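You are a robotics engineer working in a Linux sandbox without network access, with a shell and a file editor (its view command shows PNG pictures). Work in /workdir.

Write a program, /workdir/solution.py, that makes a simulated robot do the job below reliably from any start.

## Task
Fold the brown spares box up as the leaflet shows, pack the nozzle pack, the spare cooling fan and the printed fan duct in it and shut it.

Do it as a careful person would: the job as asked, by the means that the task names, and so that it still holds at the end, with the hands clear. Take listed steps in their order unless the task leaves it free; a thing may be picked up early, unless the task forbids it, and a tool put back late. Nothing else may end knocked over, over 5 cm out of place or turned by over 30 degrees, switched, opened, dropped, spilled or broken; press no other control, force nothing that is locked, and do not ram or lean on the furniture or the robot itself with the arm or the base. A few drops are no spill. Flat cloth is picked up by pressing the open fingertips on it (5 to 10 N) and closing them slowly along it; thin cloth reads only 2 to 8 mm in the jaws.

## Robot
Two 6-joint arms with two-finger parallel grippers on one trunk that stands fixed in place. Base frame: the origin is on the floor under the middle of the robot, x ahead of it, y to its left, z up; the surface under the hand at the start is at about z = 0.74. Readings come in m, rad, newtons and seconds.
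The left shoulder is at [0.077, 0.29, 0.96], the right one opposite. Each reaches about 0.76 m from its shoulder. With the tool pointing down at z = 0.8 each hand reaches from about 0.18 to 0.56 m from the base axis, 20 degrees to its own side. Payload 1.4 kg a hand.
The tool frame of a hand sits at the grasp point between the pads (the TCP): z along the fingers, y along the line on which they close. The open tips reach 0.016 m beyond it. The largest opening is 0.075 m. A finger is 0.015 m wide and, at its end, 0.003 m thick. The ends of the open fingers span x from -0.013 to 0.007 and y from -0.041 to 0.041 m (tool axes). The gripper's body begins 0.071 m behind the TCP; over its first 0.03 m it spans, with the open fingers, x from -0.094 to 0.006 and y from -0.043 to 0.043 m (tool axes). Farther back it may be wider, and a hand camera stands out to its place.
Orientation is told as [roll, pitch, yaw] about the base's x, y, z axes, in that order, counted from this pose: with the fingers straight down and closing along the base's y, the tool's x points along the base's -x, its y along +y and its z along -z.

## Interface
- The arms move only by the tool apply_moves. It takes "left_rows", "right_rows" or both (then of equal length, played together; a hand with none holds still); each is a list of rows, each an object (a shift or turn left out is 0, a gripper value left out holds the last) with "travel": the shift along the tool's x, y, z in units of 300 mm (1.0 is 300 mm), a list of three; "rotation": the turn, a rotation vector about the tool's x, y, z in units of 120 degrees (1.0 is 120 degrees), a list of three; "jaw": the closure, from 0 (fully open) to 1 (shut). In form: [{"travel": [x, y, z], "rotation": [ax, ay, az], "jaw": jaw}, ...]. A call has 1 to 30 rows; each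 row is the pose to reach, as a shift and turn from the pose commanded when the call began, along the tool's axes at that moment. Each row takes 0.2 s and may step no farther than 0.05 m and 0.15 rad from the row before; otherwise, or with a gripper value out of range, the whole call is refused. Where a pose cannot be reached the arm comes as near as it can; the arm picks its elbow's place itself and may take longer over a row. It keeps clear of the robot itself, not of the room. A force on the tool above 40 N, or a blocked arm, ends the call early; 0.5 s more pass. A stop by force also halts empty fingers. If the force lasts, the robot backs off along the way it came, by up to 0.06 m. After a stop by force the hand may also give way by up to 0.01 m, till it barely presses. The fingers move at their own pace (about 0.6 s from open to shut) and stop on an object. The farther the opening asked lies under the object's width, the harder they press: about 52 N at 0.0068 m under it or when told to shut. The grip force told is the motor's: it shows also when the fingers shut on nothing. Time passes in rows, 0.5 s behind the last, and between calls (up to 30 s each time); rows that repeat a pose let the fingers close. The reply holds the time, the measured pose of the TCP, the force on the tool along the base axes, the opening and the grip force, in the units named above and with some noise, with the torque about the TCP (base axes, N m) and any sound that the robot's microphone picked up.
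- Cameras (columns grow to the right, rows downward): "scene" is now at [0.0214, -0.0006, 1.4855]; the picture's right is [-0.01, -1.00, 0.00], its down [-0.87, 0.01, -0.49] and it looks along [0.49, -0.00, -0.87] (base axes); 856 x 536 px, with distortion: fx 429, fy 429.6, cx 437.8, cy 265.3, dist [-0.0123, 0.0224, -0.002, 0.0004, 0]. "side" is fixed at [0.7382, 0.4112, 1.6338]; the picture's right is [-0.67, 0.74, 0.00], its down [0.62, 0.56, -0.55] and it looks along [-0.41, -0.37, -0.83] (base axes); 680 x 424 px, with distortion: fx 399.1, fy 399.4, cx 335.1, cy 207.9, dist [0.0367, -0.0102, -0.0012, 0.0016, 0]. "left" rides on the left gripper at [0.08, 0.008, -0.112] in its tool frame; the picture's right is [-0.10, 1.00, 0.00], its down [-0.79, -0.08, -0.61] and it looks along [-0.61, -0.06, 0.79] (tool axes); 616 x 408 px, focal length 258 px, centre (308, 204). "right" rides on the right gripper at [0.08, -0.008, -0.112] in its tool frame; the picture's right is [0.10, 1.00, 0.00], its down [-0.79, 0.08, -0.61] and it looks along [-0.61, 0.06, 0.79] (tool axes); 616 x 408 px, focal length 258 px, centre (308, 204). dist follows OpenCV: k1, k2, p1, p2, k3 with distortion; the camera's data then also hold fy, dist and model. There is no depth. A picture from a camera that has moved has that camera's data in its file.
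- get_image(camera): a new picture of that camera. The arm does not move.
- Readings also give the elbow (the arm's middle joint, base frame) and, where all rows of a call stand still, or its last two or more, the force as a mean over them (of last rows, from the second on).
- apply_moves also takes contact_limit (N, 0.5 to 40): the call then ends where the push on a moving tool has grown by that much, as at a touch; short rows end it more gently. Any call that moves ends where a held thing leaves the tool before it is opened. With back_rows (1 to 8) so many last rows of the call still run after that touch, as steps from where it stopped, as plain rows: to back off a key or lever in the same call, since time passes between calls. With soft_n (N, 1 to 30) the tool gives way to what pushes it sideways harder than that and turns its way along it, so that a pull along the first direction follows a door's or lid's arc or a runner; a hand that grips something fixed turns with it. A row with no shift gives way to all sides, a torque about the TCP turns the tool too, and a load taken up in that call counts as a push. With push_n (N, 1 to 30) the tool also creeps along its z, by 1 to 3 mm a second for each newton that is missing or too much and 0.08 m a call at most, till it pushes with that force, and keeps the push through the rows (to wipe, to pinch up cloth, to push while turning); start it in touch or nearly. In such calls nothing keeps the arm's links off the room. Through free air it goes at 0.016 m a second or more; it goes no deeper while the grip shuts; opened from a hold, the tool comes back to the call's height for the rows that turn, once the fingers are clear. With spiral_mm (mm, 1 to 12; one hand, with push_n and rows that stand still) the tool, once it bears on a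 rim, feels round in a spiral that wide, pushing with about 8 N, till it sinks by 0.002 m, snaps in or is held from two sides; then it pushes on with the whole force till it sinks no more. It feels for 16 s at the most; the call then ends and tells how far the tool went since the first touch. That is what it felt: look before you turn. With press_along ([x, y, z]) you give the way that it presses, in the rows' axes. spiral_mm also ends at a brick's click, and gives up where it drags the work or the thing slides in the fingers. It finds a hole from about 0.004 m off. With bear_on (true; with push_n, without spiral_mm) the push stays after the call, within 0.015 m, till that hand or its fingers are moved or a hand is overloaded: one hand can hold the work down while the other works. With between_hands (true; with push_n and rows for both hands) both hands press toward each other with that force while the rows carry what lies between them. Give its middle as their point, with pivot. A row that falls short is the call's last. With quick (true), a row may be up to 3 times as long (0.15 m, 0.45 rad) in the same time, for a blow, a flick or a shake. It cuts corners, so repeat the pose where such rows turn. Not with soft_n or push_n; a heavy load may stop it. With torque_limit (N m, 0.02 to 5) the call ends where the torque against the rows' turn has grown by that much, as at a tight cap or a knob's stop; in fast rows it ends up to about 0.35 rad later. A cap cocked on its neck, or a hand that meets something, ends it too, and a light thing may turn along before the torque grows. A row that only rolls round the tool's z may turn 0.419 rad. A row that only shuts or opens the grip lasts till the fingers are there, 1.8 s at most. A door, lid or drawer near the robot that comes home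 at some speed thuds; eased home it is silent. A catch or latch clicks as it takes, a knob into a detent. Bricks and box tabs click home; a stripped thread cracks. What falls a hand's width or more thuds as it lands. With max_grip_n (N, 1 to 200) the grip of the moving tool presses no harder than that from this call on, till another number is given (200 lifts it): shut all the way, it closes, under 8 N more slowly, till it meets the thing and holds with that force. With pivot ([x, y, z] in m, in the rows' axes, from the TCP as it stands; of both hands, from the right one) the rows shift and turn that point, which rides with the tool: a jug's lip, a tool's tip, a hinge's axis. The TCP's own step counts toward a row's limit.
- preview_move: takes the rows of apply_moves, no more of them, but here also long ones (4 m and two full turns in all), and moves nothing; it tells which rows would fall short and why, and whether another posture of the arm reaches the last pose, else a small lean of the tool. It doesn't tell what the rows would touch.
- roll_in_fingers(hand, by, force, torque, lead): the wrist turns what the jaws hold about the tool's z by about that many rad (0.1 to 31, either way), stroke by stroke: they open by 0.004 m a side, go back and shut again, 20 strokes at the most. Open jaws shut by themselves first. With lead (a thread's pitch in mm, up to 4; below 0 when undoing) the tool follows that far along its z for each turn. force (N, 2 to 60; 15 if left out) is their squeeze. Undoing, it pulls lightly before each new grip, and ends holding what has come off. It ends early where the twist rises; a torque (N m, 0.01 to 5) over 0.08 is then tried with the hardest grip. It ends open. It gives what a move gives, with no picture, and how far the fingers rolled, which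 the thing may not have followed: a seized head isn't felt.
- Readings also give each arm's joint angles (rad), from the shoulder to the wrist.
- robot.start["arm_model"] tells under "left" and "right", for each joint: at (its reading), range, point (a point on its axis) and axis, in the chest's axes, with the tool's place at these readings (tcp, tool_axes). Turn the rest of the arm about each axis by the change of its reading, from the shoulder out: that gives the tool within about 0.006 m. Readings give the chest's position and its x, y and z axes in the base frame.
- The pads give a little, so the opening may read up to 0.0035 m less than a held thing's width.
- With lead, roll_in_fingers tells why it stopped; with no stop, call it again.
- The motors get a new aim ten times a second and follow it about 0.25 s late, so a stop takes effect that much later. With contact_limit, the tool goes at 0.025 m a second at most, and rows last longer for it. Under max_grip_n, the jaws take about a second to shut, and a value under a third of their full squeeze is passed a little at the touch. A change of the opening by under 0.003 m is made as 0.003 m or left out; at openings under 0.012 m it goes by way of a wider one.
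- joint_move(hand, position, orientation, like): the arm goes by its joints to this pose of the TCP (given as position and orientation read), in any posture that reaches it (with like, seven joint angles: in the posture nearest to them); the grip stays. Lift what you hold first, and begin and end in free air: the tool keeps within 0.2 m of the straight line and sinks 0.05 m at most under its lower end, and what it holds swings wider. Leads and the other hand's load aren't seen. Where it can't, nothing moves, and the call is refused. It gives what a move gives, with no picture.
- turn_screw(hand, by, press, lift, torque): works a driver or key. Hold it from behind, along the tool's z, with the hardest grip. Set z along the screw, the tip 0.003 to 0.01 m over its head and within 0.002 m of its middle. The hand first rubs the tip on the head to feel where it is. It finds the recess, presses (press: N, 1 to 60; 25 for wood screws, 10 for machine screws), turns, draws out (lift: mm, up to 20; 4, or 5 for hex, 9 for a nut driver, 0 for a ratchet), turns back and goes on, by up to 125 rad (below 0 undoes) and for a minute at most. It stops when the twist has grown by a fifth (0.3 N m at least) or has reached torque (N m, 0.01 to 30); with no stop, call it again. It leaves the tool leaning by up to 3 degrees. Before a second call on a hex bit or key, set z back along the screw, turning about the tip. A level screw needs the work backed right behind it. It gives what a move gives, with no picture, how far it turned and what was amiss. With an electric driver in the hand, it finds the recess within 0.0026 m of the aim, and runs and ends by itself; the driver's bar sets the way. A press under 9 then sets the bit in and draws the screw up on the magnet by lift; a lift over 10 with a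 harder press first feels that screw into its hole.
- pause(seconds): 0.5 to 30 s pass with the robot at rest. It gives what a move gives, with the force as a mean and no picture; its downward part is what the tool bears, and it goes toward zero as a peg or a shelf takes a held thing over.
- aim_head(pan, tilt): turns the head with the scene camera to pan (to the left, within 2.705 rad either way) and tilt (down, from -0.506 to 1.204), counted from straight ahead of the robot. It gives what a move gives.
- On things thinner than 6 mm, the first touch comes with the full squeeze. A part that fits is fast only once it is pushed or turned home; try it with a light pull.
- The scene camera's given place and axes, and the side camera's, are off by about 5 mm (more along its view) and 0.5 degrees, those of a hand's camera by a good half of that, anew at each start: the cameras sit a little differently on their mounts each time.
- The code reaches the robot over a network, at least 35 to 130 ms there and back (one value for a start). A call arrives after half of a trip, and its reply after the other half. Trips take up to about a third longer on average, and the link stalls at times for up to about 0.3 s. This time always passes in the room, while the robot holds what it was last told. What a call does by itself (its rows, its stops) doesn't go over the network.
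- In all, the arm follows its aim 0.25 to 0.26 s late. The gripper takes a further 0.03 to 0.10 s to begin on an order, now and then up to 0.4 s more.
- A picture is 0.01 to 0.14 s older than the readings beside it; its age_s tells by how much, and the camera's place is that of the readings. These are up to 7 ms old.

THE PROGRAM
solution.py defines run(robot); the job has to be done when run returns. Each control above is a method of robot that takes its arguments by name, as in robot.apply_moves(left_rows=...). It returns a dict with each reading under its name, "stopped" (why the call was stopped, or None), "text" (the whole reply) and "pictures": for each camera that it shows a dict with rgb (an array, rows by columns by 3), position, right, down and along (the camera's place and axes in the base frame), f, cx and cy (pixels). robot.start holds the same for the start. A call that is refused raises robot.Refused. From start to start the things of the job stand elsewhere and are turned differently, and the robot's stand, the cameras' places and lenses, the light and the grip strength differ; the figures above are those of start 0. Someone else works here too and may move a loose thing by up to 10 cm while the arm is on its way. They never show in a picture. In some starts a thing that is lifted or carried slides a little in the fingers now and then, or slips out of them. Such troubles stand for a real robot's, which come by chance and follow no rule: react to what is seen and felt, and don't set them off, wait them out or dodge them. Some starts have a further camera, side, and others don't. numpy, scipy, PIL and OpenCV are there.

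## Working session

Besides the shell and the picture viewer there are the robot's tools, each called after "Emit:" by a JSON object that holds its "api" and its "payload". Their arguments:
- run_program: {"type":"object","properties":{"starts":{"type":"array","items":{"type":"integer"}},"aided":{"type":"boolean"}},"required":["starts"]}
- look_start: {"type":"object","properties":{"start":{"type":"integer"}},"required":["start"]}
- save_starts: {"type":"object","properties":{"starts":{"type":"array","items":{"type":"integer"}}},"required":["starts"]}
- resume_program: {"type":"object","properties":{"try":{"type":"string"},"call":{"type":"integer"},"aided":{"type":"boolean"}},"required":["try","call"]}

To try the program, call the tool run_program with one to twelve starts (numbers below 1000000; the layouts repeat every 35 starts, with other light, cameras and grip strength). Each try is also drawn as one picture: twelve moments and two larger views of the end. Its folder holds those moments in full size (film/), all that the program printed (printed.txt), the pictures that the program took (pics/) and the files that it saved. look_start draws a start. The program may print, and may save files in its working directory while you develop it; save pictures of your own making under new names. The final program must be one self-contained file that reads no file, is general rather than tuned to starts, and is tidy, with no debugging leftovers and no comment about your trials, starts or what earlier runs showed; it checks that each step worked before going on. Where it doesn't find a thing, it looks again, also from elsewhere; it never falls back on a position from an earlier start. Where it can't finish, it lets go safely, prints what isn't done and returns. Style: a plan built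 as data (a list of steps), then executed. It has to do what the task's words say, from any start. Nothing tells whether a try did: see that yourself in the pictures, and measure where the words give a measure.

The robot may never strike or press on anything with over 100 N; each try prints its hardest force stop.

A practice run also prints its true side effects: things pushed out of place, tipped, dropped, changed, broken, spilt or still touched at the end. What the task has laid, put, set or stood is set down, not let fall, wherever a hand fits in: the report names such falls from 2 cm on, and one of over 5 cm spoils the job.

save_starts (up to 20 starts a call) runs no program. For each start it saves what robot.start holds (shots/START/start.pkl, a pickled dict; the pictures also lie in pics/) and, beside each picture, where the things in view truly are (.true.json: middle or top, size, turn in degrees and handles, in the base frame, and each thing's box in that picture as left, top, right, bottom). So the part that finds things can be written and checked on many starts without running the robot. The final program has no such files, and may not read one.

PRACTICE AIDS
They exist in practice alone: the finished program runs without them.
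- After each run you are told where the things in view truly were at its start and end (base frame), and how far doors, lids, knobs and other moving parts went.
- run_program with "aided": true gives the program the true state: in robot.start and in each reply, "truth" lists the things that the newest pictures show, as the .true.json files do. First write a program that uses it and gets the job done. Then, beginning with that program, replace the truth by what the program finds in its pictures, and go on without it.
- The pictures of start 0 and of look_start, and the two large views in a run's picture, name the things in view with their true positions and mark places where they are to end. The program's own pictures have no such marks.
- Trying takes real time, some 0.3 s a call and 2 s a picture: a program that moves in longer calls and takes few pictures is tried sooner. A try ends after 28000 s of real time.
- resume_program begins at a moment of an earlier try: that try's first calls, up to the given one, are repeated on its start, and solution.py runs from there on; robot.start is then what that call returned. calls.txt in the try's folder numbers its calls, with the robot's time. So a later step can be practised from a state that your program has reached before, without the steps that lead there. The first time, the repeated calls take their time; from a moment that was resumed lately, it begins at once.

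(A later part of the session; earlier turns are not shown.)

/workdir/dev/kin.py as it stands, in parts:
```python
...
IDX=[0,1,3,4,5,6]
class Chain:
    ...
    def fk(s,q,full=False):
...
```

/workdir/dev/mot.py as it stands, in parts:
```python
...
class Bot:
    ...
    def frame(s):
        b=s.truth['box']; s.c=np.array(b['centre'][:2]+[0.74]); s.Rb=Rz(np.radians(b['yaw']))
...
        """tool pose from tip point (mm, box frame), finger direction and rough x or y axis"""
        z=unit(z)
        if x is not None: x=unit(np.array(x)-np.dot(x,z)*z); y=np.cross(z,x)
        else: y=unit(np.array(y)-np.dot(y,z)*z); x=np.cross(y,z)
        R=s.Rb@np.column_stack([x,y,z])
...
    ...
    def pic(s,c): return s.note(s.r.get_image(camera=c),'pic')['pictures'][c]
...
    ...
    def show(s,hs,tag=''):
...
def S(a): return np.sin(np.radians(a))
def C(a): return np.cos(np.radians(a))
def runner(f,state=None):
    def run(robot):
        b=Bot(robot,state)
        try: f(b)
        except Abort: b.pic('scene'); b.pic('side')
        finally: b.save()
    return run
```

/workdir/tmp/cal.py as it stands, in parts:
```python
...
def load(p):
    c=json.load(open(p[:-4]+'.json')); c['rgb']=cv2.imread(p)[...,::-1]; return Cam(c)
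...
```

```bash
cd /workdir; ls; ls dev runs; cat dev/mot.py; cat solution.py
```

```text
dev
last.sh
pics
runs
shots
solution.py
start0
tmp
v.sh
dev:
__pycache__
box.py
kin.py
mont.py
mot.py

runs:
003_start0
004_start0
004_start3
005_start0
006_start0
007_start0
008_start0
009_start0
010_start0
import numpy as np,pickle,functools
from kin import *
from box import TRUTH,Rz
H=('left','right')
LOG=open('log.txt','w',buffering=1); log=functools.partial(print,file=LOG)
np.set_printoptions(suppress=True,linewidth=200)
OFF0={'left':[-0.7,2.01,-1.73,2.08,0.42,1.0],'right':[0.42,2.65,-1.88,0.82,2.5,-1.41]}
KP=np.array([80,80,80,10,10,10.])
COMPL=np.array([0,-.001,-.0003,.0108,.0011,0])
def tau(c,q):
    p,R,J,P=c.fk(q,True); A=J[3:].T
    ms=[(1,(P[1]+P[2])/2,1.47),(2,(P[2]+P[3])/2,0.98),(3,(P[3]+P[4])/2,0.47),(4,P[5],0.4),(5,P[5]+0.04*R[:,2],0.6)]
    return np.array([sum(A[j]@np.cross(x-P[j],[0,0,-9.81*m]) for k,x,m in ms if k>=j) for j in range(6)])
class Abort(Exception): pass
class Bot:
    def __init__(s,robot,state=None):
        s.r=robot; s.last=robot.start; s.log=[]
        am=pickle.load(open('/workdir/shots/0/start.pkl','rb'))['arm_model']
        s.ch={h:Chain(am[h],(0,-.0001,.9601)) for h in H}; s.off={h:np.radians(OFF0[h]) for h in H}
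        s.truth={}; s.jaw={}
        if state:
            l=pickle.load(open('/workdir/runs/'+state[0]+'/log.pkl','rb')); l=[x for x in l if x[4]['n']<=state[1]]
            s.cmd=l[-1][2]; s.raw=l[-1][4]['raw']; s.qc=l[-1][4]['qc']; s.last=[x[1] for x in l if 'left_position' in x[1]][-1]; s.n=state[1]-1; s.truth=l[-1][4]['truth']
        else:
            s.raw={h:(np.array(s.last[h+'_position']),rpy2R(s.last[h+'_orientation'])) for h in H}; s.cmd={h:s.meas(h) for h in H}; s.qc={h:s.q(h) for h in H}; s.n=-1
        s.note(robot.start,'start')
    def note(s,r,kind):
        s.n+=1
        if 'left_position' in r: s.last=r
        s.fresh={TRUTH.get(n,n):t for t in r.get('truth') or [] for n in [t['name'].replace('brown spares box','').strip() or 'box']}
        s.truth.update(s.fresh)
        s.log.append((kind,{k:v for k,v in r.items() if k!='pictures'},dict(s.cmd),{c:{k:v for k,v in p.items() if k!='rgb'} for c,p in r.get('pictures',{}).items()},dict(n=s.n,raw=dict(s.raw),qc=dict(s.qc),truth=dict(s.truth))))
        return r
    def save(s): pickle.dump(s.log,open('log.pkl','wb'))
    def q(s,h): return np.array(s.last[h+'_joint angles'])[IDX]
    def dq(s,h,q): return s.off[h]+COMPL*tau(s.ch[h],q)
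    def meas(s,h): q=s.q(h); return s.ch[h].fk(q+s.dq(h,q))+(s.last[h+'_finger_gap']*1e3,np.zeros(6))
    def frame(s):
        b=s.truth['box']; s.c=np.array(b['centre'][:2]+[0.74]); s.Rb=Rz(np.radians(b['yaw']))
    def P(s,tip,z,x=None,y=None,t=(0,0),g=None,F=(0,0,0)):
        """tool pose from tip point (mm, box frame), finger direction and rough x or y axis"""
        z=unit(z)
        if x is not None: x=unit(np.array(x)-np.dot(x,z)*z); y=np.cross(z,x)
        else: y=unit(np.array(y)-np.dot(y,z)*z); x=np.cross(y,z)
        R=s.Rb@np.column_stack([x,y,z])
        return s.c+s.Rb@np.array(tip)/1e3-R@np.array([t[0]/1e3,t[1]/1e3,.016]),R,g,np.r_[s.Rb@F,np.cross(R@np.array([t[0]/1e3,t[1]/1e3,.016]),s.Rb@F)]
    def tip(s,h): p,R,*_=s.meas(h); return s.Rb.T@(p+0.016*R[:,2]-s.c)*1e3
    def pic(s,c): return s.note(s.r.get_image(camera=c),'pic')['pictures'][c]
    def go(s,left=None,right=None,jaw={},v=0.04,w=0.13,gv=75,**kw):
        paths={h:([P] if isinstance(P,tuple) else P) for h,P in (('left',left),('right',right)) if P is not None}
        for h in jaw:
            if h not in paths: paths[h]=[s.cmd[h]]
        n=max(len(p) for p in paths.values())
        seq={h:[] for h in paths}; cur=dict(s.cmd)
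        for i in range(n):
            nx={h:p[min(i,len(p)-1)] for h,p in paths.items()}
            nx={h:(P[0],P[1],75*(1-jaw[h]) if h in jaw else cur[h][2] if P[2] is None else P[2],P[3]) for h,P in nx.items()}
            k=max(1,int(np.ceil(max(max(abs(nx[h][2]-cur[h][2])/gv,np.linalg.norm((nx[h][3]-cur[h][3])[:3])/4,np.linalg.norm(nx[h][0]-cur[h][0])/v,np.linalg.norm(logm(cur[h][1].T@nx[h][1]))/w) for h in paths)-1e-6)))
            for h in paths:
                rv=logm(cur[h][1].T@nx[h][1])
                seq[h]+=[(cur[h][0]+(nx[h][0]-cur[h][0])*j/k,cur[h][1]@expm(rv*j/k),cur[h][2]+(nx[h][2]-cur[h][2])*j/k,cur[h][3]+(nx[h][3]-cur[h][3])*j/k) for j in range(1,k+1)]
                cur[h]=nx[h]
        raw={};qs={}
        for h in seq:
            q=s.qc[h]; raw[h]=[]; qs[h]=[]; c=s.ch[h]
            for p,R,g,W in seq[h]:
                d=s.dq(h,q); lim=c.lim; c.lim=lim+d[:,None]; qt,e=c.ik(p,R,q+d,0.02); c.lim=lim
                q=qt-d+c.fk(qt,True)[2].T@W/KP; raw[h].append(c.fk(q)); qs[h].append(q)
                if e>0.002: log('   IK short',h,round(e,3),np.round(q,2))
        N=len(next(iter(seq.values())))
        for a in range(0,N,30):
            args={}
            for h in seq:
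                p0,Rc=s.raw[h]
                args[h+'_rows']=[dict(travel=(Rc.T@(p-p0)/0.3).tolist(),rotation=(logm(Rc.T@R)/np.radians(120)).tolist(),jaw=float(np.clip(1-P[2]/75,0,1))) for (p,R),P in zip(raw[h][a:a+30],seq[h][a:a+30])]
            r=s.r.apply_moves(**args,**kw)
            for h in seq: s.cmd[h]=seq[h][a:a+30][-1]; s.raw[h]=raw[h][a:a+30][-1]; s.qc[h]=qs[h][a:a+30][-1]
            s.note(r,'go')
            extra=[l for l in r['text'].split('\n') if not l.startswith(('left_','right_','t:','chest','head','left joints','right joints'))]
            if extra: log('   >>',extra)
            if r['stopped'] or any('short' in l for l in extra):
                log('STOPPED',r['stopped'])
                for h in seq: s.cmd[h]=s.meas(h); s.qc[h]=s.q(h); s.raw[h]=s.ch[h].fk(s.q(h))
                if not kw: raise Abort()
                break
        return r
    def show(s,hs,tag=''):
        o=f'{s.n:3d} {tag}'
        for h in hs:
            h={'l':'left','r':'right'}[h]
            p,R,*_=s.meas(h); pc,Rc,*_=s.cmd[h]; t=s.tip(h); e=t-s.Rb.T@(pc+.016*Rc[:,2]-s.c)*1e3
            o+=f" {h[0]}:{t[0]:.0f},{t[1]:.0f},{t[2]:.1f} e {e[0]:.0f},{e[1]:.0f},{e[2]:.0f} F {','.join(f'{x:.0f}' for x in s.Rb.T@s.last[h+'_contact_force'])} g{s.last[h+'_finger_gap']*1e3:.0f} |"
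        b=s.fresh.get('box')
        if b: d=s.Rb.T@(np.array(b['centre'])-s.c)*1e3; o+=f" box {d[0]:.0f},{d[1]:.0f},{d[2]:.0f} y{b['yaw']:.0f} t{b['tilt']}"
        log(o,' '.join(f"{n}={t['now']:.0f}" for n,t in s.fresh.items() if 'now' in t and abs(t['now'])>0.5))
def S(a): return np.sin(np.radians(a))
def C(a): return np.cos(np.radians(a))
def runner(f,state=None):
    def run(robot):
        b=Bot(robot,state)
        try: f(b)
        except Abort: b.pic('scene'); b.pic('side')
        finally: b.save()
    return run
import sys; sys.path.insert(0,'/workdir/dev')
from mot import *
def f(b):
    b.frame(); P=b.P
    xl=(0,1,0)
    def Q(x,z,lean,g,s=1,y=0): return P((x,y,z),(-s*S(lean),0,-C(lean)),xl,t=(-3,s*g/2),g=g)
    b.go(left=Q(-66,100,-2,75),right=P((0,-250,250),(0,S(20),-C(20)),(-1,0,0)))
    b.go(left=Q(-66,15,-2,75)); b.show('l')
    b.go(left=Q(-66,-18,-2,75),v=.005); b.show('l')
    def arc(a):
        d=17-a/10; ex=49*C(a); ez=49*S(a)-2; g=np.hypot(d+ex,ez)
        return Q(-86.5+d,-18,np.degrees(np.arctan2(ez,d+ex)),g)
    b.go(left=arc(0),gv=3); b.show('l')
    for a in (10,20,30,40,50,60):
        b.go(left=[arc(a-5),arc(a)],gv=3,w=.05); b.show('l',a)
    b.pic('left')
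    b.go(left=Q(-75,20,30,75),gv=10,v=.01); b.show('l','rel')
    b.go(left=Q(-75,80,0,75)); b.show('l'); b.note(b.r.pause(seconds=5),'p'); b.show('l'); b.pic('left')
run=runner(f)
```

```bash
cd /workdir; cat dev/kin.py dev/box.py; cat v.sh last.sh; cat tmp/cal.py
```

```text
import numpy as np
from scipy.spatial.transform import Rotation as Rot
R0=np.diag([-1.,1.,-1.])
def rpy2R(o): return Rot.from_euler('xyz',o).as_matrix()@R0
def R2rpy(R): return Rot.from_matrix(R@R0.T).as_euler('xyz')
def skew(a): return np.array([[0,-a[2],a[1]],[a[2],0,-a[0]],[-a[1],a[0],0.]])
def expm(w):
    w=np.asarray(w,float); t=np.sqrt(w@w)
    if t<1e-9: return np.eye(3)+skew(w)
    K=skew(w/t); return np.eye(3)+np.sin(t)*K+(1-np.cos(t))*K@K
def logm(R): return Rot.from_matrix(R).as_rotvec()
def unit(v): v=np.asarray(v,float); return v/np.linalg.norm(v)
IDX=[0,1,3,4,5,6]
class Chain:
    def __init__(s,m,chest=(0,0,0.96)):
        s.at=np.array(m['at'])[IDX]; s.lim=np.array(m['range'])[IDX]
        s.pt=np.array(m['point'])[IDX]+chest; s.ax=np.array([unit(a) for a in np.array(m['axis'])[IDX]])
        s.p0=np.array(m['tcp'])+chest
        u,_,v=np.linalg.svd(np.array(m['tool_axes']).T); s.R0=u@v
    def fk(s,q,full=False):
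        R=np.eye(3); t=np.zeros(3); P=[];A=[]
        for i in range(6):
            P.append(R@s.pt[i]+t); A.append(R@s.ax[i])
            Ri=expm(s.ax[i]*(q[i]-s.at[i])); t=R@(s.pt[i]-Ri@s.pt[i])+t; R=R@Ri
        p=R@s.p0+t; Rt=R@s.R0
        if not full: return p,Rt
        P=np.array(P);A=np.array(A)
        return p,Rt,np.vstack([np.cross(A,p-P).T,A.T]),P
    def ik(s,p,R,q0=None,margin=0.0):
        q=np.array(s.at if q0 is None else q0,float)
        for it in range(60):
            pp,RR,J,_=s.fk(q,True); e=np.r_[p-pp,0.2*logm(R@RR.T)]
            if np.linalg.norm(e)<1e-5: break
            J=J.copy(); J[3:]*=0.2
            dq=np.linalg.solve(J.T@J+1e-4*np.eye(6),J.T@e); dq*=min(1,0.4/np.abs(dq).max())
            q=np.clip(q+dq,s.lim[:,0]+margin,s.lim[:,1]-margin)
        return q,np.linalg.norm(e)
import numpy as np,cv2
from kin import *
T=0.0028
def _sym(h): return h+[(-x,y) for x,y in reversed(h)]
def _mir(p): return [(-x,y) for x,y in reversed(p)]
SIDE=[(86.5,-65.7),(135.7,-65.7),(135.7,65.7),(86.5,65.7)]
FEAR=[(88.5,-125),(125,-125),(134.5,-106),(134.5,-65.7),(88.5,-65.7)]
BEAR=[(88.5,65.7),(134.5,65.7),(134.5,103.5),(124.5,121.5),(88.5,121.5)]
WING=[(82,124.5),(91,127),(100,135),(110,148),(122,168),(122,224),(82,239)]
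# name: parent, hinge point, outward direction, outline (mm, flat)
PANELS={
 'base':(None,None,None,_sym([(86.5,-69.1),(86.5,69.2)])),
 'sideL':('base',(-86.5,0),(-1,0),_mir(SIDE)),'sideR':('base',(86.5,0),(1,0),SIDE),
 'fearL':('sideL',(-111,-65.7),(0,-1),_mir(FEAR)),'fearR':('sideR',(111,-65.7),(0,-1),FEAR),
 'bearL':('sideL',(-111,65.7),(0,1),_mir(BEAR)),'bearR':('sideR',(111,65.7),(0,1),BEAR),
 'front':('base',(0,-69.1),(0,-1),_sym([(86.5,-118),(86.5,-69.1)])),
 'top':('front',(0,-118),(0,-1),_sym([(84,-124.7),(84,-118)])),
 'inner':('top',(0,-124.7),(0,-1),_sym([(81,-171.5),(84,-124.7)])),
 'back':('base',(0,69.2),(0,1),_sym([(86.5,69.2),(86.5,118.1)])),
 'lid':('back',(0,118.1),(0,1),_sym([(83,118.1),(83,246.2)])),
 'wingL':('lid',(-82,182),(-1,0),_mir(WING)),'wingR':('lid',(82,182),(1,0),WING),
 'flap':('lid',(0,246.2),(0,1),_sym([(77,246.2),(65.5,286)]))}
NAMES=list(PANELS); HINGES=NAMES[1:]; PI={n:i for i,n in enumerate(NAMES)}
TRUTH={'left side':'sideL','right side':'sideR','left front ear':'fearL','right front ear':'fearR','left back ear':'bearL','right back ear':'bearR','front wall':'front','wall top':'top','inner wall':'inner','back wall':'back','lid':'lid','left lid wing':'wingL','right lid wing':'wingR','lid flap':'flap'}
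POLY=[np.array(PANELS[n][3])/1e3 for n in NAMES]
def frames(ang):
    """pose of each panel in the box frame; ang: dict of degrees"""
    out={}
    for n,(par,pt,d,_) in PANELS.items():
        if par is None: out[n]=(np.eye(3),np.zeros(3)); continue
        Rp,tp=out[par]; c=np.array([pt[0],pt[1],0])/1e3
        Rl=expm(np.array([d[1],-d[0],0.])*np.radians(ang.get(n,0)))
        out[n]=(Rp@Rl,Rp@(c-Rl@c)+tp)
    return out
def _inside(P,pts,m=0.0):
    e=np.roll(P,-1,0)-P; n=np.stack([e[:,1],-e[:,0]],1); n/=np.linalg.norm(n,axis=1)[:,None]
    return (pts@n.T-(n*P).sum(1)<m).all(-1)
def _samples(step=0.004):
    S=[]
    def add(i,a,b,kind=None):
        L=np.linalg.norm(b-a); d=(b-a)/L; n=np.array([d[1],-d[0]]); k=max(1,int(L/step))
        for u in (np.arange(k)+.5)/k:
            p=a+(b-a)*u; kk=kind; other=-1
            if kk is None:
                kk=0
                for j,Q in enumerate(POLY):
                    if j!=i and _inside(Q,(p+n*0.0004)[None],1e-6)[0]: kk=1; other=j
                if kk==1 and other>i: continue
                if kk==0 and NAMES[i]=='inner' and p[1]<-0.171 and 0.032<abs(p[0])<0.065: p=p+n*0.0025
            S.append((i,p[0],p[1],n[0],n[1],kk,other))
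    for i,P in enumerate(POLY):
        for a,b in zip(P,np.roll(P,-1,0)): add(i,a,b)
    for s in(-1,1):
        x0,x1=sorted([s*.030,s*.067])
        add(0,np.array([x1,-.0645]),np.array([x0,-.0645]),2); add(0,np.array([x0,-.0597]),np.array([x1,-.0597]),2)
    return np.array(S)
SAM=_samples(); S_I=SAM[:,0].astype(int); S_P=np.c_[SAM[:,1:3],0*SAM[:,0]]; S_N=np.c_[SAM[:,3:5],0*SAM[:,0]]; S_K=SAM[:,5].astype(int); S_O=SAM[:,6].astype(int)
class Cam:
    def __init__(s,c):
        s.p=np.array(c['position'],float); u,_,v=np.linalg.svd(np.array([c['right'],c['down'],c['along']],float).T); s.R=u@v
        s.f=np.array([c['f'],c.get('fy',c['f'])]); s.c=np.array([c['cx'],c['cy']]); s.dist=np.array(c.get('dist',np.zeros(5)),float)
        s.rgb=c.get('rgb')
    def proj(s,P):
        d=(P-s.p)@s.R; z=np.maximum(d[...,2],1e-3); x=d[...,0]/z; y=d[...,1]/z
        k1,k2,p1,p2,k3=s.dist; r2=np.minimum(x*x+y*y,3); g=1+k1*r2+k2*r2**2+k3*r2**3
        return np.stack([x*g+2*p1*x*y+p2*(r2+2*x*x), y*g+p1*(r2+2*y*y)+2*p2*x*y],-1)*s.f+s.c-0.5
    def ray(s,uv):
        K=np.array([[s.f[0],0,s.c[0]-.5],[0,s.f[1],s.c[1]-.5],[0,0,1]])
        n=cv2.undistortPoints(np.array(uv,float).reshape(-1,1,2),K,s.dist).reshape(-1,2)
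        return np.c_[n,np.ones(len(n))]@s.R.T
    def onplane(s,uv,z):
        r=s.ray(uv); return s.p+r*((z-s.p[2])/r[:,2])[:,None]
def Rz(a): return expm([0,0,a])
#!/bin/bash
d=$(/workdir/last.sh); echo $d; cat $d/log.txt; tail -5 $d/printed.txt
python3 /workdir/dev/mont.py $(ls $d/pics/*.png | grep -v /000_) -c ${1:-3} -s ${2:-1.2} --crop 180 130 560 400
#!/bin/bash
ls -d /workdir/runs/* | sort | tail -1
import sys,glob,json,pickle; sys.path.insert(0,'dev')
from box import *
from scipy.ndimage import map_coordinates as mc
from scipy.optimize import least_squares
def load(p):
    c=json.load(open(p[:-4]+'.json')); c['rgb']=cv2.imread(p)[...,::-1]; return Cam(c)
def fit(cam,Rb,tb,dbg=None):
    im=cv2.GaussianBlur(cam.rgb.astype(np.float32),(0,0),0.7)
    rg=(im[...,0]-im[...,1]); s=im.sum(-1)+30
    ch=rg/s; lum=im.mean(-1)
    sel=(S_K!=1)
    P=S_P[sel]@Rb.T+tb; N=S_N[sel]@Rb.T
    R0_,p0=cam.R.copy(),cam.p.copy()
    def setp(x): cam.R=expm(x[3:])@R0_; cam.p=p0+x[:3]
    x=np.zeros(6)
    for rad in [25,18,12,8,5,3,3]:
        setp(x)
        facing=((cam.p-P)*N).sum(1)>0
        Q=P+np.where(facing,-1,1)[:,None]*np.array([0,0,T/2])*(0 if 0 else 1)
        Q=P+np.array([0,0,T/2])*np.where(facing,1,1)[:,None]
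        Q=np.where(facing[:,None],P-[0,0,T/2],Q)
        uv=cam.proj(Q); tn=cam.proj(Q+np.cross([0,0,1],N)*.001)-uv; n=np.stack([tn[:,1],-tn[:,0]],1); n/=np.linalg.norm(n,axis=1)[:,None]
        n*=np.sign(((cam.proj(Q+N*.001)-uv)*n).sum(1))[:,None]
        ts=np.arange(-rad-2,rad+2.01,0.5); g=uv[:,None]+n[:,None]*ts[None,:,None]
        v=mc(rg,[g[...,1],g[...,0]],order=1,cval=np.nan); c=mc(ch,[g[...,1],g[...,0]],order=1,cval=np.nan)
        d=v[:,3:-5]-v[:,5:-3]; ok=(c[:,:-8]>0.035)&(c[:,8:]<-0.02)
        d=np.where(ok&np.isfinite(d),d,0); k=(d*np.exp(-.5*(ts[4:-4]/rad)**2)).argmax(1); i=np.arange(len(k)); good=(d[i,k]>2)&(k>0)&(k<d.shape[1]-1)&(((Q-cam.p)@cam.R)[:,2]>0.03)
        k=np.clip(k,1,d.shape[1]-2); a,b,cc=d[i,k-1],d[i,k],d[i,k+1]
        off=ts[4:-4][k]+0.5*np.clip(0.5*(a-cc)/np.minimum(a-2*b+cc,-1e-6),-1,1)
        tgt=uv+n*off[:,None]
        def res(x):
            setp(x); return np.r_[((cam.proj(Q[good])-tgt[good])*n[good]).sum(1),x[:3]/0.03,x[3:]/0.2]
        r=least_squares(res,x,loss='cauchy',f_scale=max(0.5,rad/6),x_scale=[.01]*3+[.05]*3); x=r.x
    setp(x)
    e=res(x)[:-6]
    if dbg is not None:
        px=np.linalg.norm(cam.proj(Q+N*.001)-cam.proj(Q),axis=1)
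        pxn=((cam.proj(Q+N*.001)-cam.proj(Q))*n).sum(1)
        for j,ee,pp in zip(np.where(sel)[0][good],e,pxn[good]): 
            if pp>0.6: dbg.setdefault(j,[]).append(-ee/pp)
    return x,good.sum(),np.median(np.abs(e)),R0_,p0
if __name__=='__main__':
  dbg={}; out=[]
  for run in sys.argv[1:]:
    log=pickle.load(open(run+'/log.pkl','rb'))
    tr={t['name'].replace('brown spares box','').strip() or 'box':t for t in log[0][1]['truth']}
    c=np.array(tr['box']['centre']); num=den=0
    a=np.radians(tr['box']['yaw'])
    for n in ('lid','inner wall','back wall','front wall'):
        if n in tr: p=Rz(-a)@(np.array(tr[n]['centre'])-c); num-=p[0]*p[1]; den+=p[1]**2
    a+=num/den; c[2]=0.74+T/2
    files=sorted(f for f in glob.glob(run+'/pics/*.png') if not f.split('/')[-1].startswith('000'))
    pics=[log[i-1] for i,l in enumerate(log) if l[0]=='pic']
    for f,l in zip(files,pics):
        h=f.split('_')[-1][:-4]
        if h not in('left','right') or int(f.split('/')[-1][:3])>53: continue
        cam=load(f); x,n,e,R0_,p0=fit(cam,Rz(a),c,dbg)
        p=np.array(l[1][h+'_position']); R=rpy2R(l[1][h+'_orientation']); tip=p+.016*R[:,2]
        dt=cam.p+expm(x[3:])@(tip-p0)-tip
        print(f[-13:],n,round(e,2),'tip',np.round(tip*1e3).astype(int),'dtip',np.round(dt*1e3,1),'drot',np.round(np.degrees(x[3:]),1),'in tool',np.round(np.degrees(R.T@x[3:]),1),np.round(R.T@dt*1e3,1))
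        out.append((run,h,l[1][h+'_joint angles'],p,R,dt,x[3:],n,e,l[2][h]))
  pickle.dump((dbg,out),open('tmp/dbg.pkl','wb'))
```

View /workdir/start0/pics/000_scene.png

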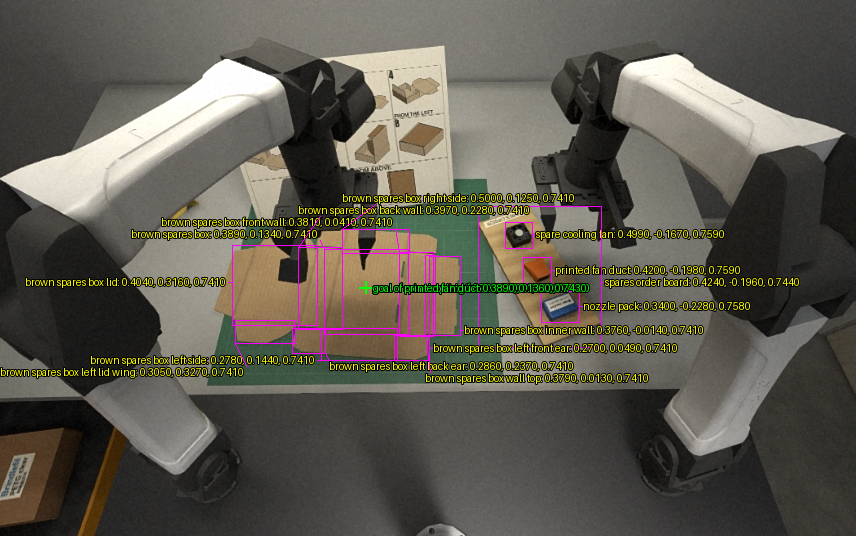

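```bash
cd /workdir; cat > solution.py <<'EOF'
import sys; sys.path.insert(0,'/workdir/dev')
from mot import *
def f(b):
    b.frame(); P=b.P
    Z=np.array([0,0,1.])
    def mk(c,u,xl):
        c=np.array(c+(0,),float); u=np.array(u+(0,),float); xl=np.array(xl,float)
        def Q(d,z,lean,g,F=0):
            zd=u*S(lean)-Z*C(lean); s=-np.sign(np.cross(zd,xl)@u)
            return P(c-u*d+Z*z,zd,xl,t=(-3,s*g/2),g=g,F=(0,0,-F))
        return Q
    b.go(left=mk((-86.5,0),(-1,0),(0,1,0))(20,100,0,75),right=P((0,-250,250),(0,S(20),-C(20)),(-1,0,0)))
    for name,c,u,L,mg in (('sideL',(-86.5,0),(-1,0),49,None),('sideR',(86.5,0),(1,0),49,10)):
        Q=mk(c,u,(0,1,0)); a0=0
        b.go(left=Q(20,100,0,75))
        for rep in range(3):
            d=20 if a0<25 else 12
            b.go(left=Q(d,15,-2,75),**({'max_grip_n':mg} if mg else {})); b.show('l')
            b.go(left=Q(d,-3,-2,75,18),v=.005); b.show('l')
            def arc(a,sq=3):
                ex=L*C(a); ez=L*S(a); e0=L*S(a0)+2
                ph=np.degrees(np.arctan2(ez,d+ex)-np.arcsin(e0/np.hypot(d+ex,ez)))+2
                g=(d+ex)*C(ph)+ez*S(ph)-sq
                return Q(d,-3,ph,g,18)
            b.go(left=arc(a0),gv=3); b.show('l','grip')
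            b.go(left=[arc(a0+a,3+(a/5 if mg else 0)) for a in range(5,41,5)],gv=5,w=.13); b.show('l','up')
            b.go(left=Q(d,0,25,75),gv=10,v=.01); b.show('l','rel')
            b.go(left=Q(d,60,0,75)); b.show('l'); b.pic('left'); b.show('l')
            a0=b.truth[name]['now']
            if a0>50: break
run=runner(f)
EOF
```

```text
(no output)
```

Emit:
{"api": "run_program", "payload": {"starts": [0], "aided": true}}

```text
start 0: the program ran to its end; ended at 26 s after 20 calls; force stops 1, the hardest at 40 N; side effects: spares box is still touched; picture: runs/011_start0/film.png
truly, at the start (base frame, m): brown spares box middle [0.389, 0.134, 0.741], turned -5.0 degrees; nozzle pack middle [0.34, -0.228, 0.758], turned 111.0 degrees; brown spares box inside top [0.389, 0.136, 0.743], turned -5.0 degrees; spare cooling fan middle [0.499, -0.167, 0.759], turned 111.0 degrees; printed fan duct middle [0.42, -0.198, 0.759], turned 111.0 degrees; spares order board middle [0.424, -0.196, 0.744], turned 111.0 degrees; brown spares box left side middle [0.278, 0.144, 0.741], turned to -0.0 degrees (shut 90.0, open 0.0); brown spares box left front ear middle [0.27, 0.049, 0.741], turned to -0.0 degrees (shut 90.0, open 0.0); brown spares box left back ear middle [0.286, 0.237, 0.741], turned to 0.0 degrees (shut 90.0, open 0.0); brown spares box front wall middle [0.381, 0.041, 0.741], turned to -0.0 degrees (shut 90.0, open 0.0); brown spares box back wall middle [0.397, 0.228, 0.741], turned to -0.0 degrees (shut 90.0, open 0.0); brown spares box inner wall middle [0.376, -0.014, 0.741], turned to 0.0 degrees (shut 90.0, open 0.0); brown spares box wall top middle [0.379, 0.013, 0.741], turned to -0.0 degrees (shut 90.0, open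 0.0); brown spares box left lid wing middle [0.305, 0.327, 0.741], turned to 0.0 degrees (shut 90.0, open 0.0); brown spares box right side middle [0.5, 0.125, 0.741], turned to -0.0 degrees (shut 90.0, open 0.0); brown spares box lid middle [0.404, 0.316, 0.741], turned to -0.0 degrees (shut 90.0, open 0.0)
truly, at the end (base frame, m): brown spares box middle [0.39, 0.133, 0.741], turned -5.0 degrees; nozzle pack middle [0.34, -0.228, 0.758], turned 111.0 degrees; brown spares box inside top [0.39, 0.135, 0.743], turned -5.0 degrees; spare cooling fan middle [0.499, -0.167, 0.759], turned 111.0 degrees; printed fan duct middle [0.42, -0.198, 0.759], turned 111.0 degrees; brown spares box left side middle [0.279, 0.142, 0.742], turned to 0.0 degrees (shut 90.0, open 0.0); brown spares box left back ear middle [0.287, 0.235, 0.742], turned to 0.0 degrees (shut 90.0, open 0.0); brown spares box left front ear middle [0.271, 0.048, 0.742], turned to 0.0 degrees (shut 90.0, open 0.0); brown spares box back wall middle [0.397, 0.227, 0.742], turned to 0.0 degrees (shut 90.0, open 0.0); brown spares box front wall middle [0.382, 0.04, 0.742], turned to 0.0 degrees (shut 90.0, open 0.0); brown spares box left lid wing middle [0.305, 0.326, 0.742], turned to 0.0 degrees (shut 90.0, open 0.0); brown spares box wall top middle [0.38, 0.012, 0.742], turned to -0.0 degrees (shut 90.0, open 0.0); brown spares box inner wall middle [0.378, -0.015, 0.742], turned to -0.0 degrees (shut 90.0, open 0.0); brown spares box lid middle [0.405, 0.315, 0.742], turned to -0.0 degrees (shut 90.0, open 0.0); brown spares box right side middle [0.501, 0.124, 0.742], turned to 0.0 degrees (shut 90.0, open 0.0); brown spares box right back ear middle [0.508, 0.217, 0.742], turned to 0.0 degrees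 (shut 90.0, open 0.0)
truly, parts that move: brown spares box left side turns from 90 (shut) to 0 (open) degrees: -0 at the start, -0 to -0 on the way, 0 at the end; brown spares box left front ear turns from 90 (shut) to 0 (open) degrees: -0 at the start, -0 to -0 on the way, 0 at the end; brown spares box left back ear turns from 90 (shut) to 0 (open) degrees: 0 at the start, 0 to 0 on the way, 0 at the end; brown spares box front wall turns from 90 (shut) to 0 (open) degrees: -0 at the start, -0 to -0 on the way, 0 at the end; brown spares box back wall turns from 90 (shut) to 0 (open) degrees: -0 at the start, -0 to -0 on the way, 0 at the end; brown spares box inner wall turns from 90 (shut) to 0 (open) degrees: 0 at the start, 0 to 0 on the way, -0 at the end; brown spares box wall top turns from 90 (shut) to 0 (open) degrees: -0 at the start, -0 to -0 on the way, -0 at the end; brown spares box left lid wing turns from 90 (shut) to 0 (open) degrees: 0 at the start, 0 to 0 on the way, 0 at the end
```

```bash
cd /workdir; ./v.sh 3 1
```

```text
/workdir/runs/011_start0
  3  l:-103,2,15.1 e 1,-1,1 F 0,0,2 g75 | box 0,0,1 y-5 t0 
  4  l:-116,4,0.6 e -12,1,5 F -2,0,24 g75 | box 0,0,1 y-5 t0 
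  5 grip l:-111,4,1.0 e -12,1,4 F -4,-1,23 g66 | box -1,-0,1 y-5 t0 
  6 up l:-102,7,12.9 e -8,4,1 F -4,1,17 g62 | box -1,-0,1 y-5 t0 
  7 rel l:-111,6,19.4 e -10,3,4 F 3,-1,-1 g75 | box -1,-0,2 y-5 t0 
  8  l:-105,4,58.4 e -1,1,-2 F -1,0,-1 g75 | box 1,0,1 y-5 t0 
  9  l:-105,4,58.4 e -1,1,-2 F -1,0,-1 g75 | box 1,0,1 y-5 t0 
 10  l:-103,2,14.4 e 1,-1,1 F 1,0,2 g75 | box 1,0,1 y-5 t0 
 11  l:-115,4,0.2 e -11,1,5 F -2,-0,24 g75 | box 1,0,1 y-5 t0 
 12 grip l:-110,6,1.1 e -11,3,4 F -4,-1,24 g65 | box 0,-1,1 y-5 t0 
 13 up l:-101,8,13.4 e -7,5,1 F -0,-1,19 g63 | box 0,-1,1 y-5 t0 
 14 rel l:-109,7,19.1 e -8,4,3 F 3,-2,1 g75 | box 0,-1,1 y-5 t0 
 15  l:-105,4,59.2 e -1,1,-1 F 1,-1,-1 g75 | box 1,-1,2 y-5 t0 
 16  l:-105,4,59.2 e -1,1,-1 F 1,-1,-1 g75 | box 1,-1,2 y-5 t0 
 17  l:-103,3,14.4 e 0,-0,1 F 0,-1,1 g75 | box 1,-1,2 y-5 t0 
   >> ['stops so far: 1, the hardest at 40 N', 'stopped in row 3 (left hand): the force on the tool passed its limit at 40 N (the readings are from after the stop); the commanded pose is now the measured one']
STOPPED stopped in row 3 (left hand): the force on the tool passed its limit at 40 N (the readings are from after the stop); the commanded pose is now the measured one
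```

```bash
cd /workdir; cat runs/010_start0/log.txt; cat > tmp/kp.py <<'EOF'
import sys,pickle; sys.path.insert(0,'dev')
from kin import *
np.set_printoptions(suppress=True,linewidth=200,precision=2)
am=pickle.load(open('shots/0/start.pkl','rb'))['arm_model']
c=Chain(am['left'],(0,-.0001,.9601))
for run in sys.argv[1:]:
  for kind,r,cmd,_,st in pickle.load(open(run+'/log.pkl','rb')):
    if kind!='go': continue
    q=np.array(r['left_joint angles'])[IDX]; J=c.fk(q,True)[2]
    W=np.r_[r['left_contact_force'],r['left_ft_torque']]
    print(st['n'],'dq mrad',np.round((q-st['qc']['left'])*1e3),'tau',J.T@W, 'W',W)
EOF
python3 tmp/kp.py runs/010_start0 runs/011_start0
```

```text
  2  l:-102,3,15.3 e 2,-0,2 F -0,0,2 g75 | box 0,0,1 y-5 t0 
  3  l:-102,3,-0.5 e 2,-0,19 F -7,0,19 g75 | box 0,0,1 y-5 t0 
  4  l:-101,3,-0.1 e 1,-0,19 F -6,-0,19 g68 | box 0,0,1 y-5 t0 
  5 10 l:-101,3,3.6 e 1,0,18 F -6,-0,13 g67 | box 0,0,1 y-5 t0 sideL=10
  6 20 l:-100,3,7.6 e 2,0,18 F -6,-0,14 g65 | box 0,0,1 y-5 t0 sideL=22
  7 30 l:-100,5,10.9 e 0,2,18 F -3,0,9 g62 | box 2,0,1 y-5 t0 sideL=4
  8 40 l:-98,5,14.2 e 1,2,17 F -3,-0,8 g58 | box 1,0,1 y-5 t0 sideL=4
  9 50 l:-95,5,16.4 e 1,2,17 F 0,1,7 g55 | box 1,0,1 y-5 t0 sideL=4
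   IK short left 0.003 [ 0.53  1.19  1.21  1.52  1.24 -1.29]
 10 60 l:-87,2,17.1 e 6,-1,15 F -24,9,17 g53 | box 8,-2,2 y-4 t0 sideL=4
 12 rel l:-107,3,38.4 e 0,-0,-0 F 3,-1,-0 g75 | box -3,3,2 y-5 t0 sideL=4 bearL=1 bearR=1
 13  l:-113,5,79.2 e -0,2,-1 F 1,-1,-1 g75 | box -3,3,2 y-5 t0 sideL=4 bearL=1 bearR=1
 14  l:-113,4,79.2 e -1,1,-1 F 2,-1,-1 g75 | box -3,3,2 y-5 t0 sideL=4 bearL=1 bearR=1
1 dq mrad [-3.  3. -2.  2.  2.  6.] tau [-0.26  0.57  1.69  1.01  0.04  0.24] W [-3.2   3.   -0.6   0.   -0.06  0.09]
2 dq mrad [-2. -2. -6.  4.  2.  4.] tau [-0.07 -0.45 -0.11  0.2   0.09  0.06] W [-0.3   0.3   2.4   0.05  0.06  0.05]
3 dq mrad [  7. -58. -16.  75.  15.  11.] tau [ 0.93 -4.1  -0.69  1.16  0.37  0.15] W [-6.5   0.8  19.1  -0.05 -0.4  -0.08]
4 dq mrad [ 11. -58. -15.  74.  20.  17.] tau [ 0.98 -4.35 -1.18  0.88  0.37  0.12] W [-5.8   0.1  19.   -0.09 -0.45 -0.08]
5 dq mrad [ 17. -52. -12.  62.  32.  19.] tau [ 0.83 -2.84  0.02  1.29  0.1   0.35] W [-6.2   0.5  13.4  -0.02 -0.51  0.04]
6 dq mrad [  7. -51.  -8.  54.  19.  11.] tau [ 0.94 -3.05  0.13  1.65 -0.05  0.33] W [-6.3   0.5  13.9  -0.05 -0.55 -0.06]
7 dq mrad [  4. -43.  -9.  55.  17.  18.] tau [ 0.3  -2.05 -0.03  1.23  0.05  0.23] W [-2.6   0.6   9.    0.02 -0.23 -0.03]
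8 dq mrad [ -1. -34. -14.  56.  12.  14.] tau [ 0.33 -1.89  0.1   1.31 -0.17  0.31] W [-2.7   0.2   8.1  -0.04 -0.21  0.05]
9 dq mrad [ -1. -35.  -4.  43.  13.  15.] tau [-0.25 -1.98 -0.38  1.02  0.11  0.18] W [ 0.1   0.9   7.1  -0.06 -0.14  0.02]
10 dq mrad [  0. -67.  31. -13.  13.  69.] tau [ 1.15 -3.01  4.01  4.42 -0.08  0.41] W [-22.9   10.7   17.4   -1.29  -2.69  -0.14]
12 dq mrad [-3.  7. -9.  6. -6. -5.] tau [-0.13 -0.27 -0.93 -0.6  -0.02 -0.11] W [ 2.6  -1.3  -0.5  -0.02  0.11  0.02]
13 dq mrad [-6.  9. -7.  9. -1. -2.] tau [-0.01  0.12 -0.33 -0.37 -0.01 -0.12] W [ 1.4  -0.7  -1.2  -0.02  0.04 -0.06]
1 dq mrad [ -2.   9. -10.  10.   1.  11.] tau [-0.09 -0.41 -1.22 -0.69  0.1  -0.06] W [ 2.7  -1.8   0.6   0.05  0.05  0.07]
2 dq mrad [-3.  5. -4.  5.  1.  7.] tau [ 0.39 -0.16 -1.   -0.7  -0.23 -0.01] W [ 1.5  -3.1  -0.4   0.05  0.06  0.07]
3 dq mrad [-1. -1. -8.  7. -4.  3.] tau [-0.18 -0.36 -0.25  0.02  0.06  0.05] W [ 0.4   0.2   1.5  -0.02  0.08  0.07]
4 dq mrad [  1. -82. -37.  33.  75.   5.] tau [ 0.28 -5.97 -2.82  0.44  1.04 -0.  ] W [-2.3   0.7  24.1  -0.06 -0.71 -0.07]
5 dq mrad [ 16. -75. -33.  42.  89.  22.] tau [ 0.83 -5.59 -2.33  0.7   0.66  0.21] W [-4.3  -0.8  22.6   0.   -0.75  0.02]
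6 dq mrad [  3. -64.  -6. 206.  16.  43.] tau [ 0.41 -3.78  0.22  2.81 -0.04  0.53] W [-4.2   1.2  16.9   0.05 -0.25 -0.04]
7 dq mrad [ -2.   7.  -2.  43. -14.   2.] tau [-0.21 -0.41 -1.16 -0.73  0.1  -0.17] W [ 3.2  -1.2  -0.6  -0.01  0.08 -0.02]
8 dq mrad [-0.  7. -1. -1.  1.  6.] tau [ 0.13  0.39  0.56  0.21 -0.18  0.01] W [-1.    0.3  -1.   -0.05  0.05 -0.04]
10 dq mrad [-4. -3. -1. -0. -7. -2.] tau [-0.16 -0.43 -0.33  0.02  0.1  -0.05] W [ 0.7   0.3   1.8   0.    0.11 -0.02]
11 dq mrad [  3. -82. -34.  28.  79.   3.] tau [ 0.49 -6.02 -3.06  0.29  0.94 -0.01] W [-2.3  -0.3  23.9  -0.03 -0.69 -0.07]
12 dq mrad [  9. -75. -34.  44.  86.  13.] tau [ 0.66 -5.82 -2.5   0.72  0.69  0.19] W [-3.7  -0.5  23.5  -0.04 -0.65  0.02]
13 dq mrad [  3. -62. -12. 211.  21.  44.] tau [ 0.22 -5.18 -1.61  2.    0.14  0.37] W [-0.3  -0.5  18.6  -0.01 -0.38 -0.06]
14 dq mrad [-4. 11. -8. 46. -9. -1.] tau [-0.14 -0.97 -1.45 -0.6   0.   -0.07] W [ 3.2  -1.8   1.3  -0.01  0.06  0.05]
15 dq mrad [-5.  9. -8. 10. -6. -5.] tau [ 0.08 -0.03 -0.44 -0.36 -0.11 -0.06] W [ 1.   -1.   -0.7  -0.06  0.05 -0.01]
17 dq mrad [-3. -3. -1.  1. -5. -0.] tau [ 0.07 -0.21 -0.35 -0.09 -0.07  0.06] W [ 0.3  -0.9   0.6   0.05  0.09  0.08]
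18 dq mrad [ -4. -93. -35.  35.  84.   0.] tau [ 0.01 -0.36 -0.29 -0.06  0.07  0.01] W [ 0.1  -0.2   1.2   0.01 -0.05  0.02]
```

```bash
cd /workdir; cat > solution.py <<'EOF'
import sys; sys.path.insert(0,'/workdir/dev')
from mot import *
def f(b):
    b.frame(); P=b.P
    Z=np.array([0,0,1.])
    def mk(c,u,xl):
        c=np.array(c+(0,),float); u=np.array(u+(0,),float); xl=np.array(xl,float)
        def Q(d,z,lean,g,F=0):
            zd=u*S(lean)-Z*C(lean); s=-np.sign(np.cross(zd,xl)@u)
            return P(c-u*d+Z*z,zd,xl,t=(-3,s*g/2),g=g,F=(0,0,-F))
        return Q
    b.go(left=mk((-86.5,0),(-1,0),(0,1,0))(20,100,0,75),right=P((0,-250,250),(0,S(20),-C(20)),(-1,0,0)))
    for name,c,u,L,mg in (('sideL',(-86.5,0),(-1,0),49,None),('sideR',(86.5,0),(1,0),49,10)):
        Q=mk(c,u,(0,1,0)); a0=0
        b.go(left=Q(20,100,0,75))
        for rep in range(3):
            d=20 if a0<25 else 12
            b.go(left=Q(d,15,-2,75),**({'max_grip_n':mg} if mg else {})); b.show('l')
            b.go(left=[Q(d,-5,-2,75),Q(d,-5,-2,75),Q(d,-5,-4,75,10)],v=.005); b.show('l')
            def arc(a,sq=3):
                ex=L*C(a); ez=L*S(a); e0=L*S(a0)+2
                ph=np.degrees(np.arctan2(ez,d+ex)-np.arcsin(e0/np.hypot(d+ex,ez)))+2
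                g=(d+ex)*C(ph)+ez*S(ph)-sq
                return Q(d,-5,ph-2,g,10)
            b.go(left=arc(a0),gv=3); b.show('l','grip')
            b.go(left=[arc(a0+a,3+(a/5 if mg else 0)) for a in range(5,36,5)],gv=5,w=.13); b.show('l','up')
            b.go(left=Q(d,0,22,75),gv=10,v=.01); b.show('l','rel')
            b.go(left=Q(d,60,0,75)); b.show('l'); b.pic('left'); b.show('l')
            a0=b.truth[name]['now']
            if a0>50: break
run=runner(f)
EOF
```

```text
(no output)
```

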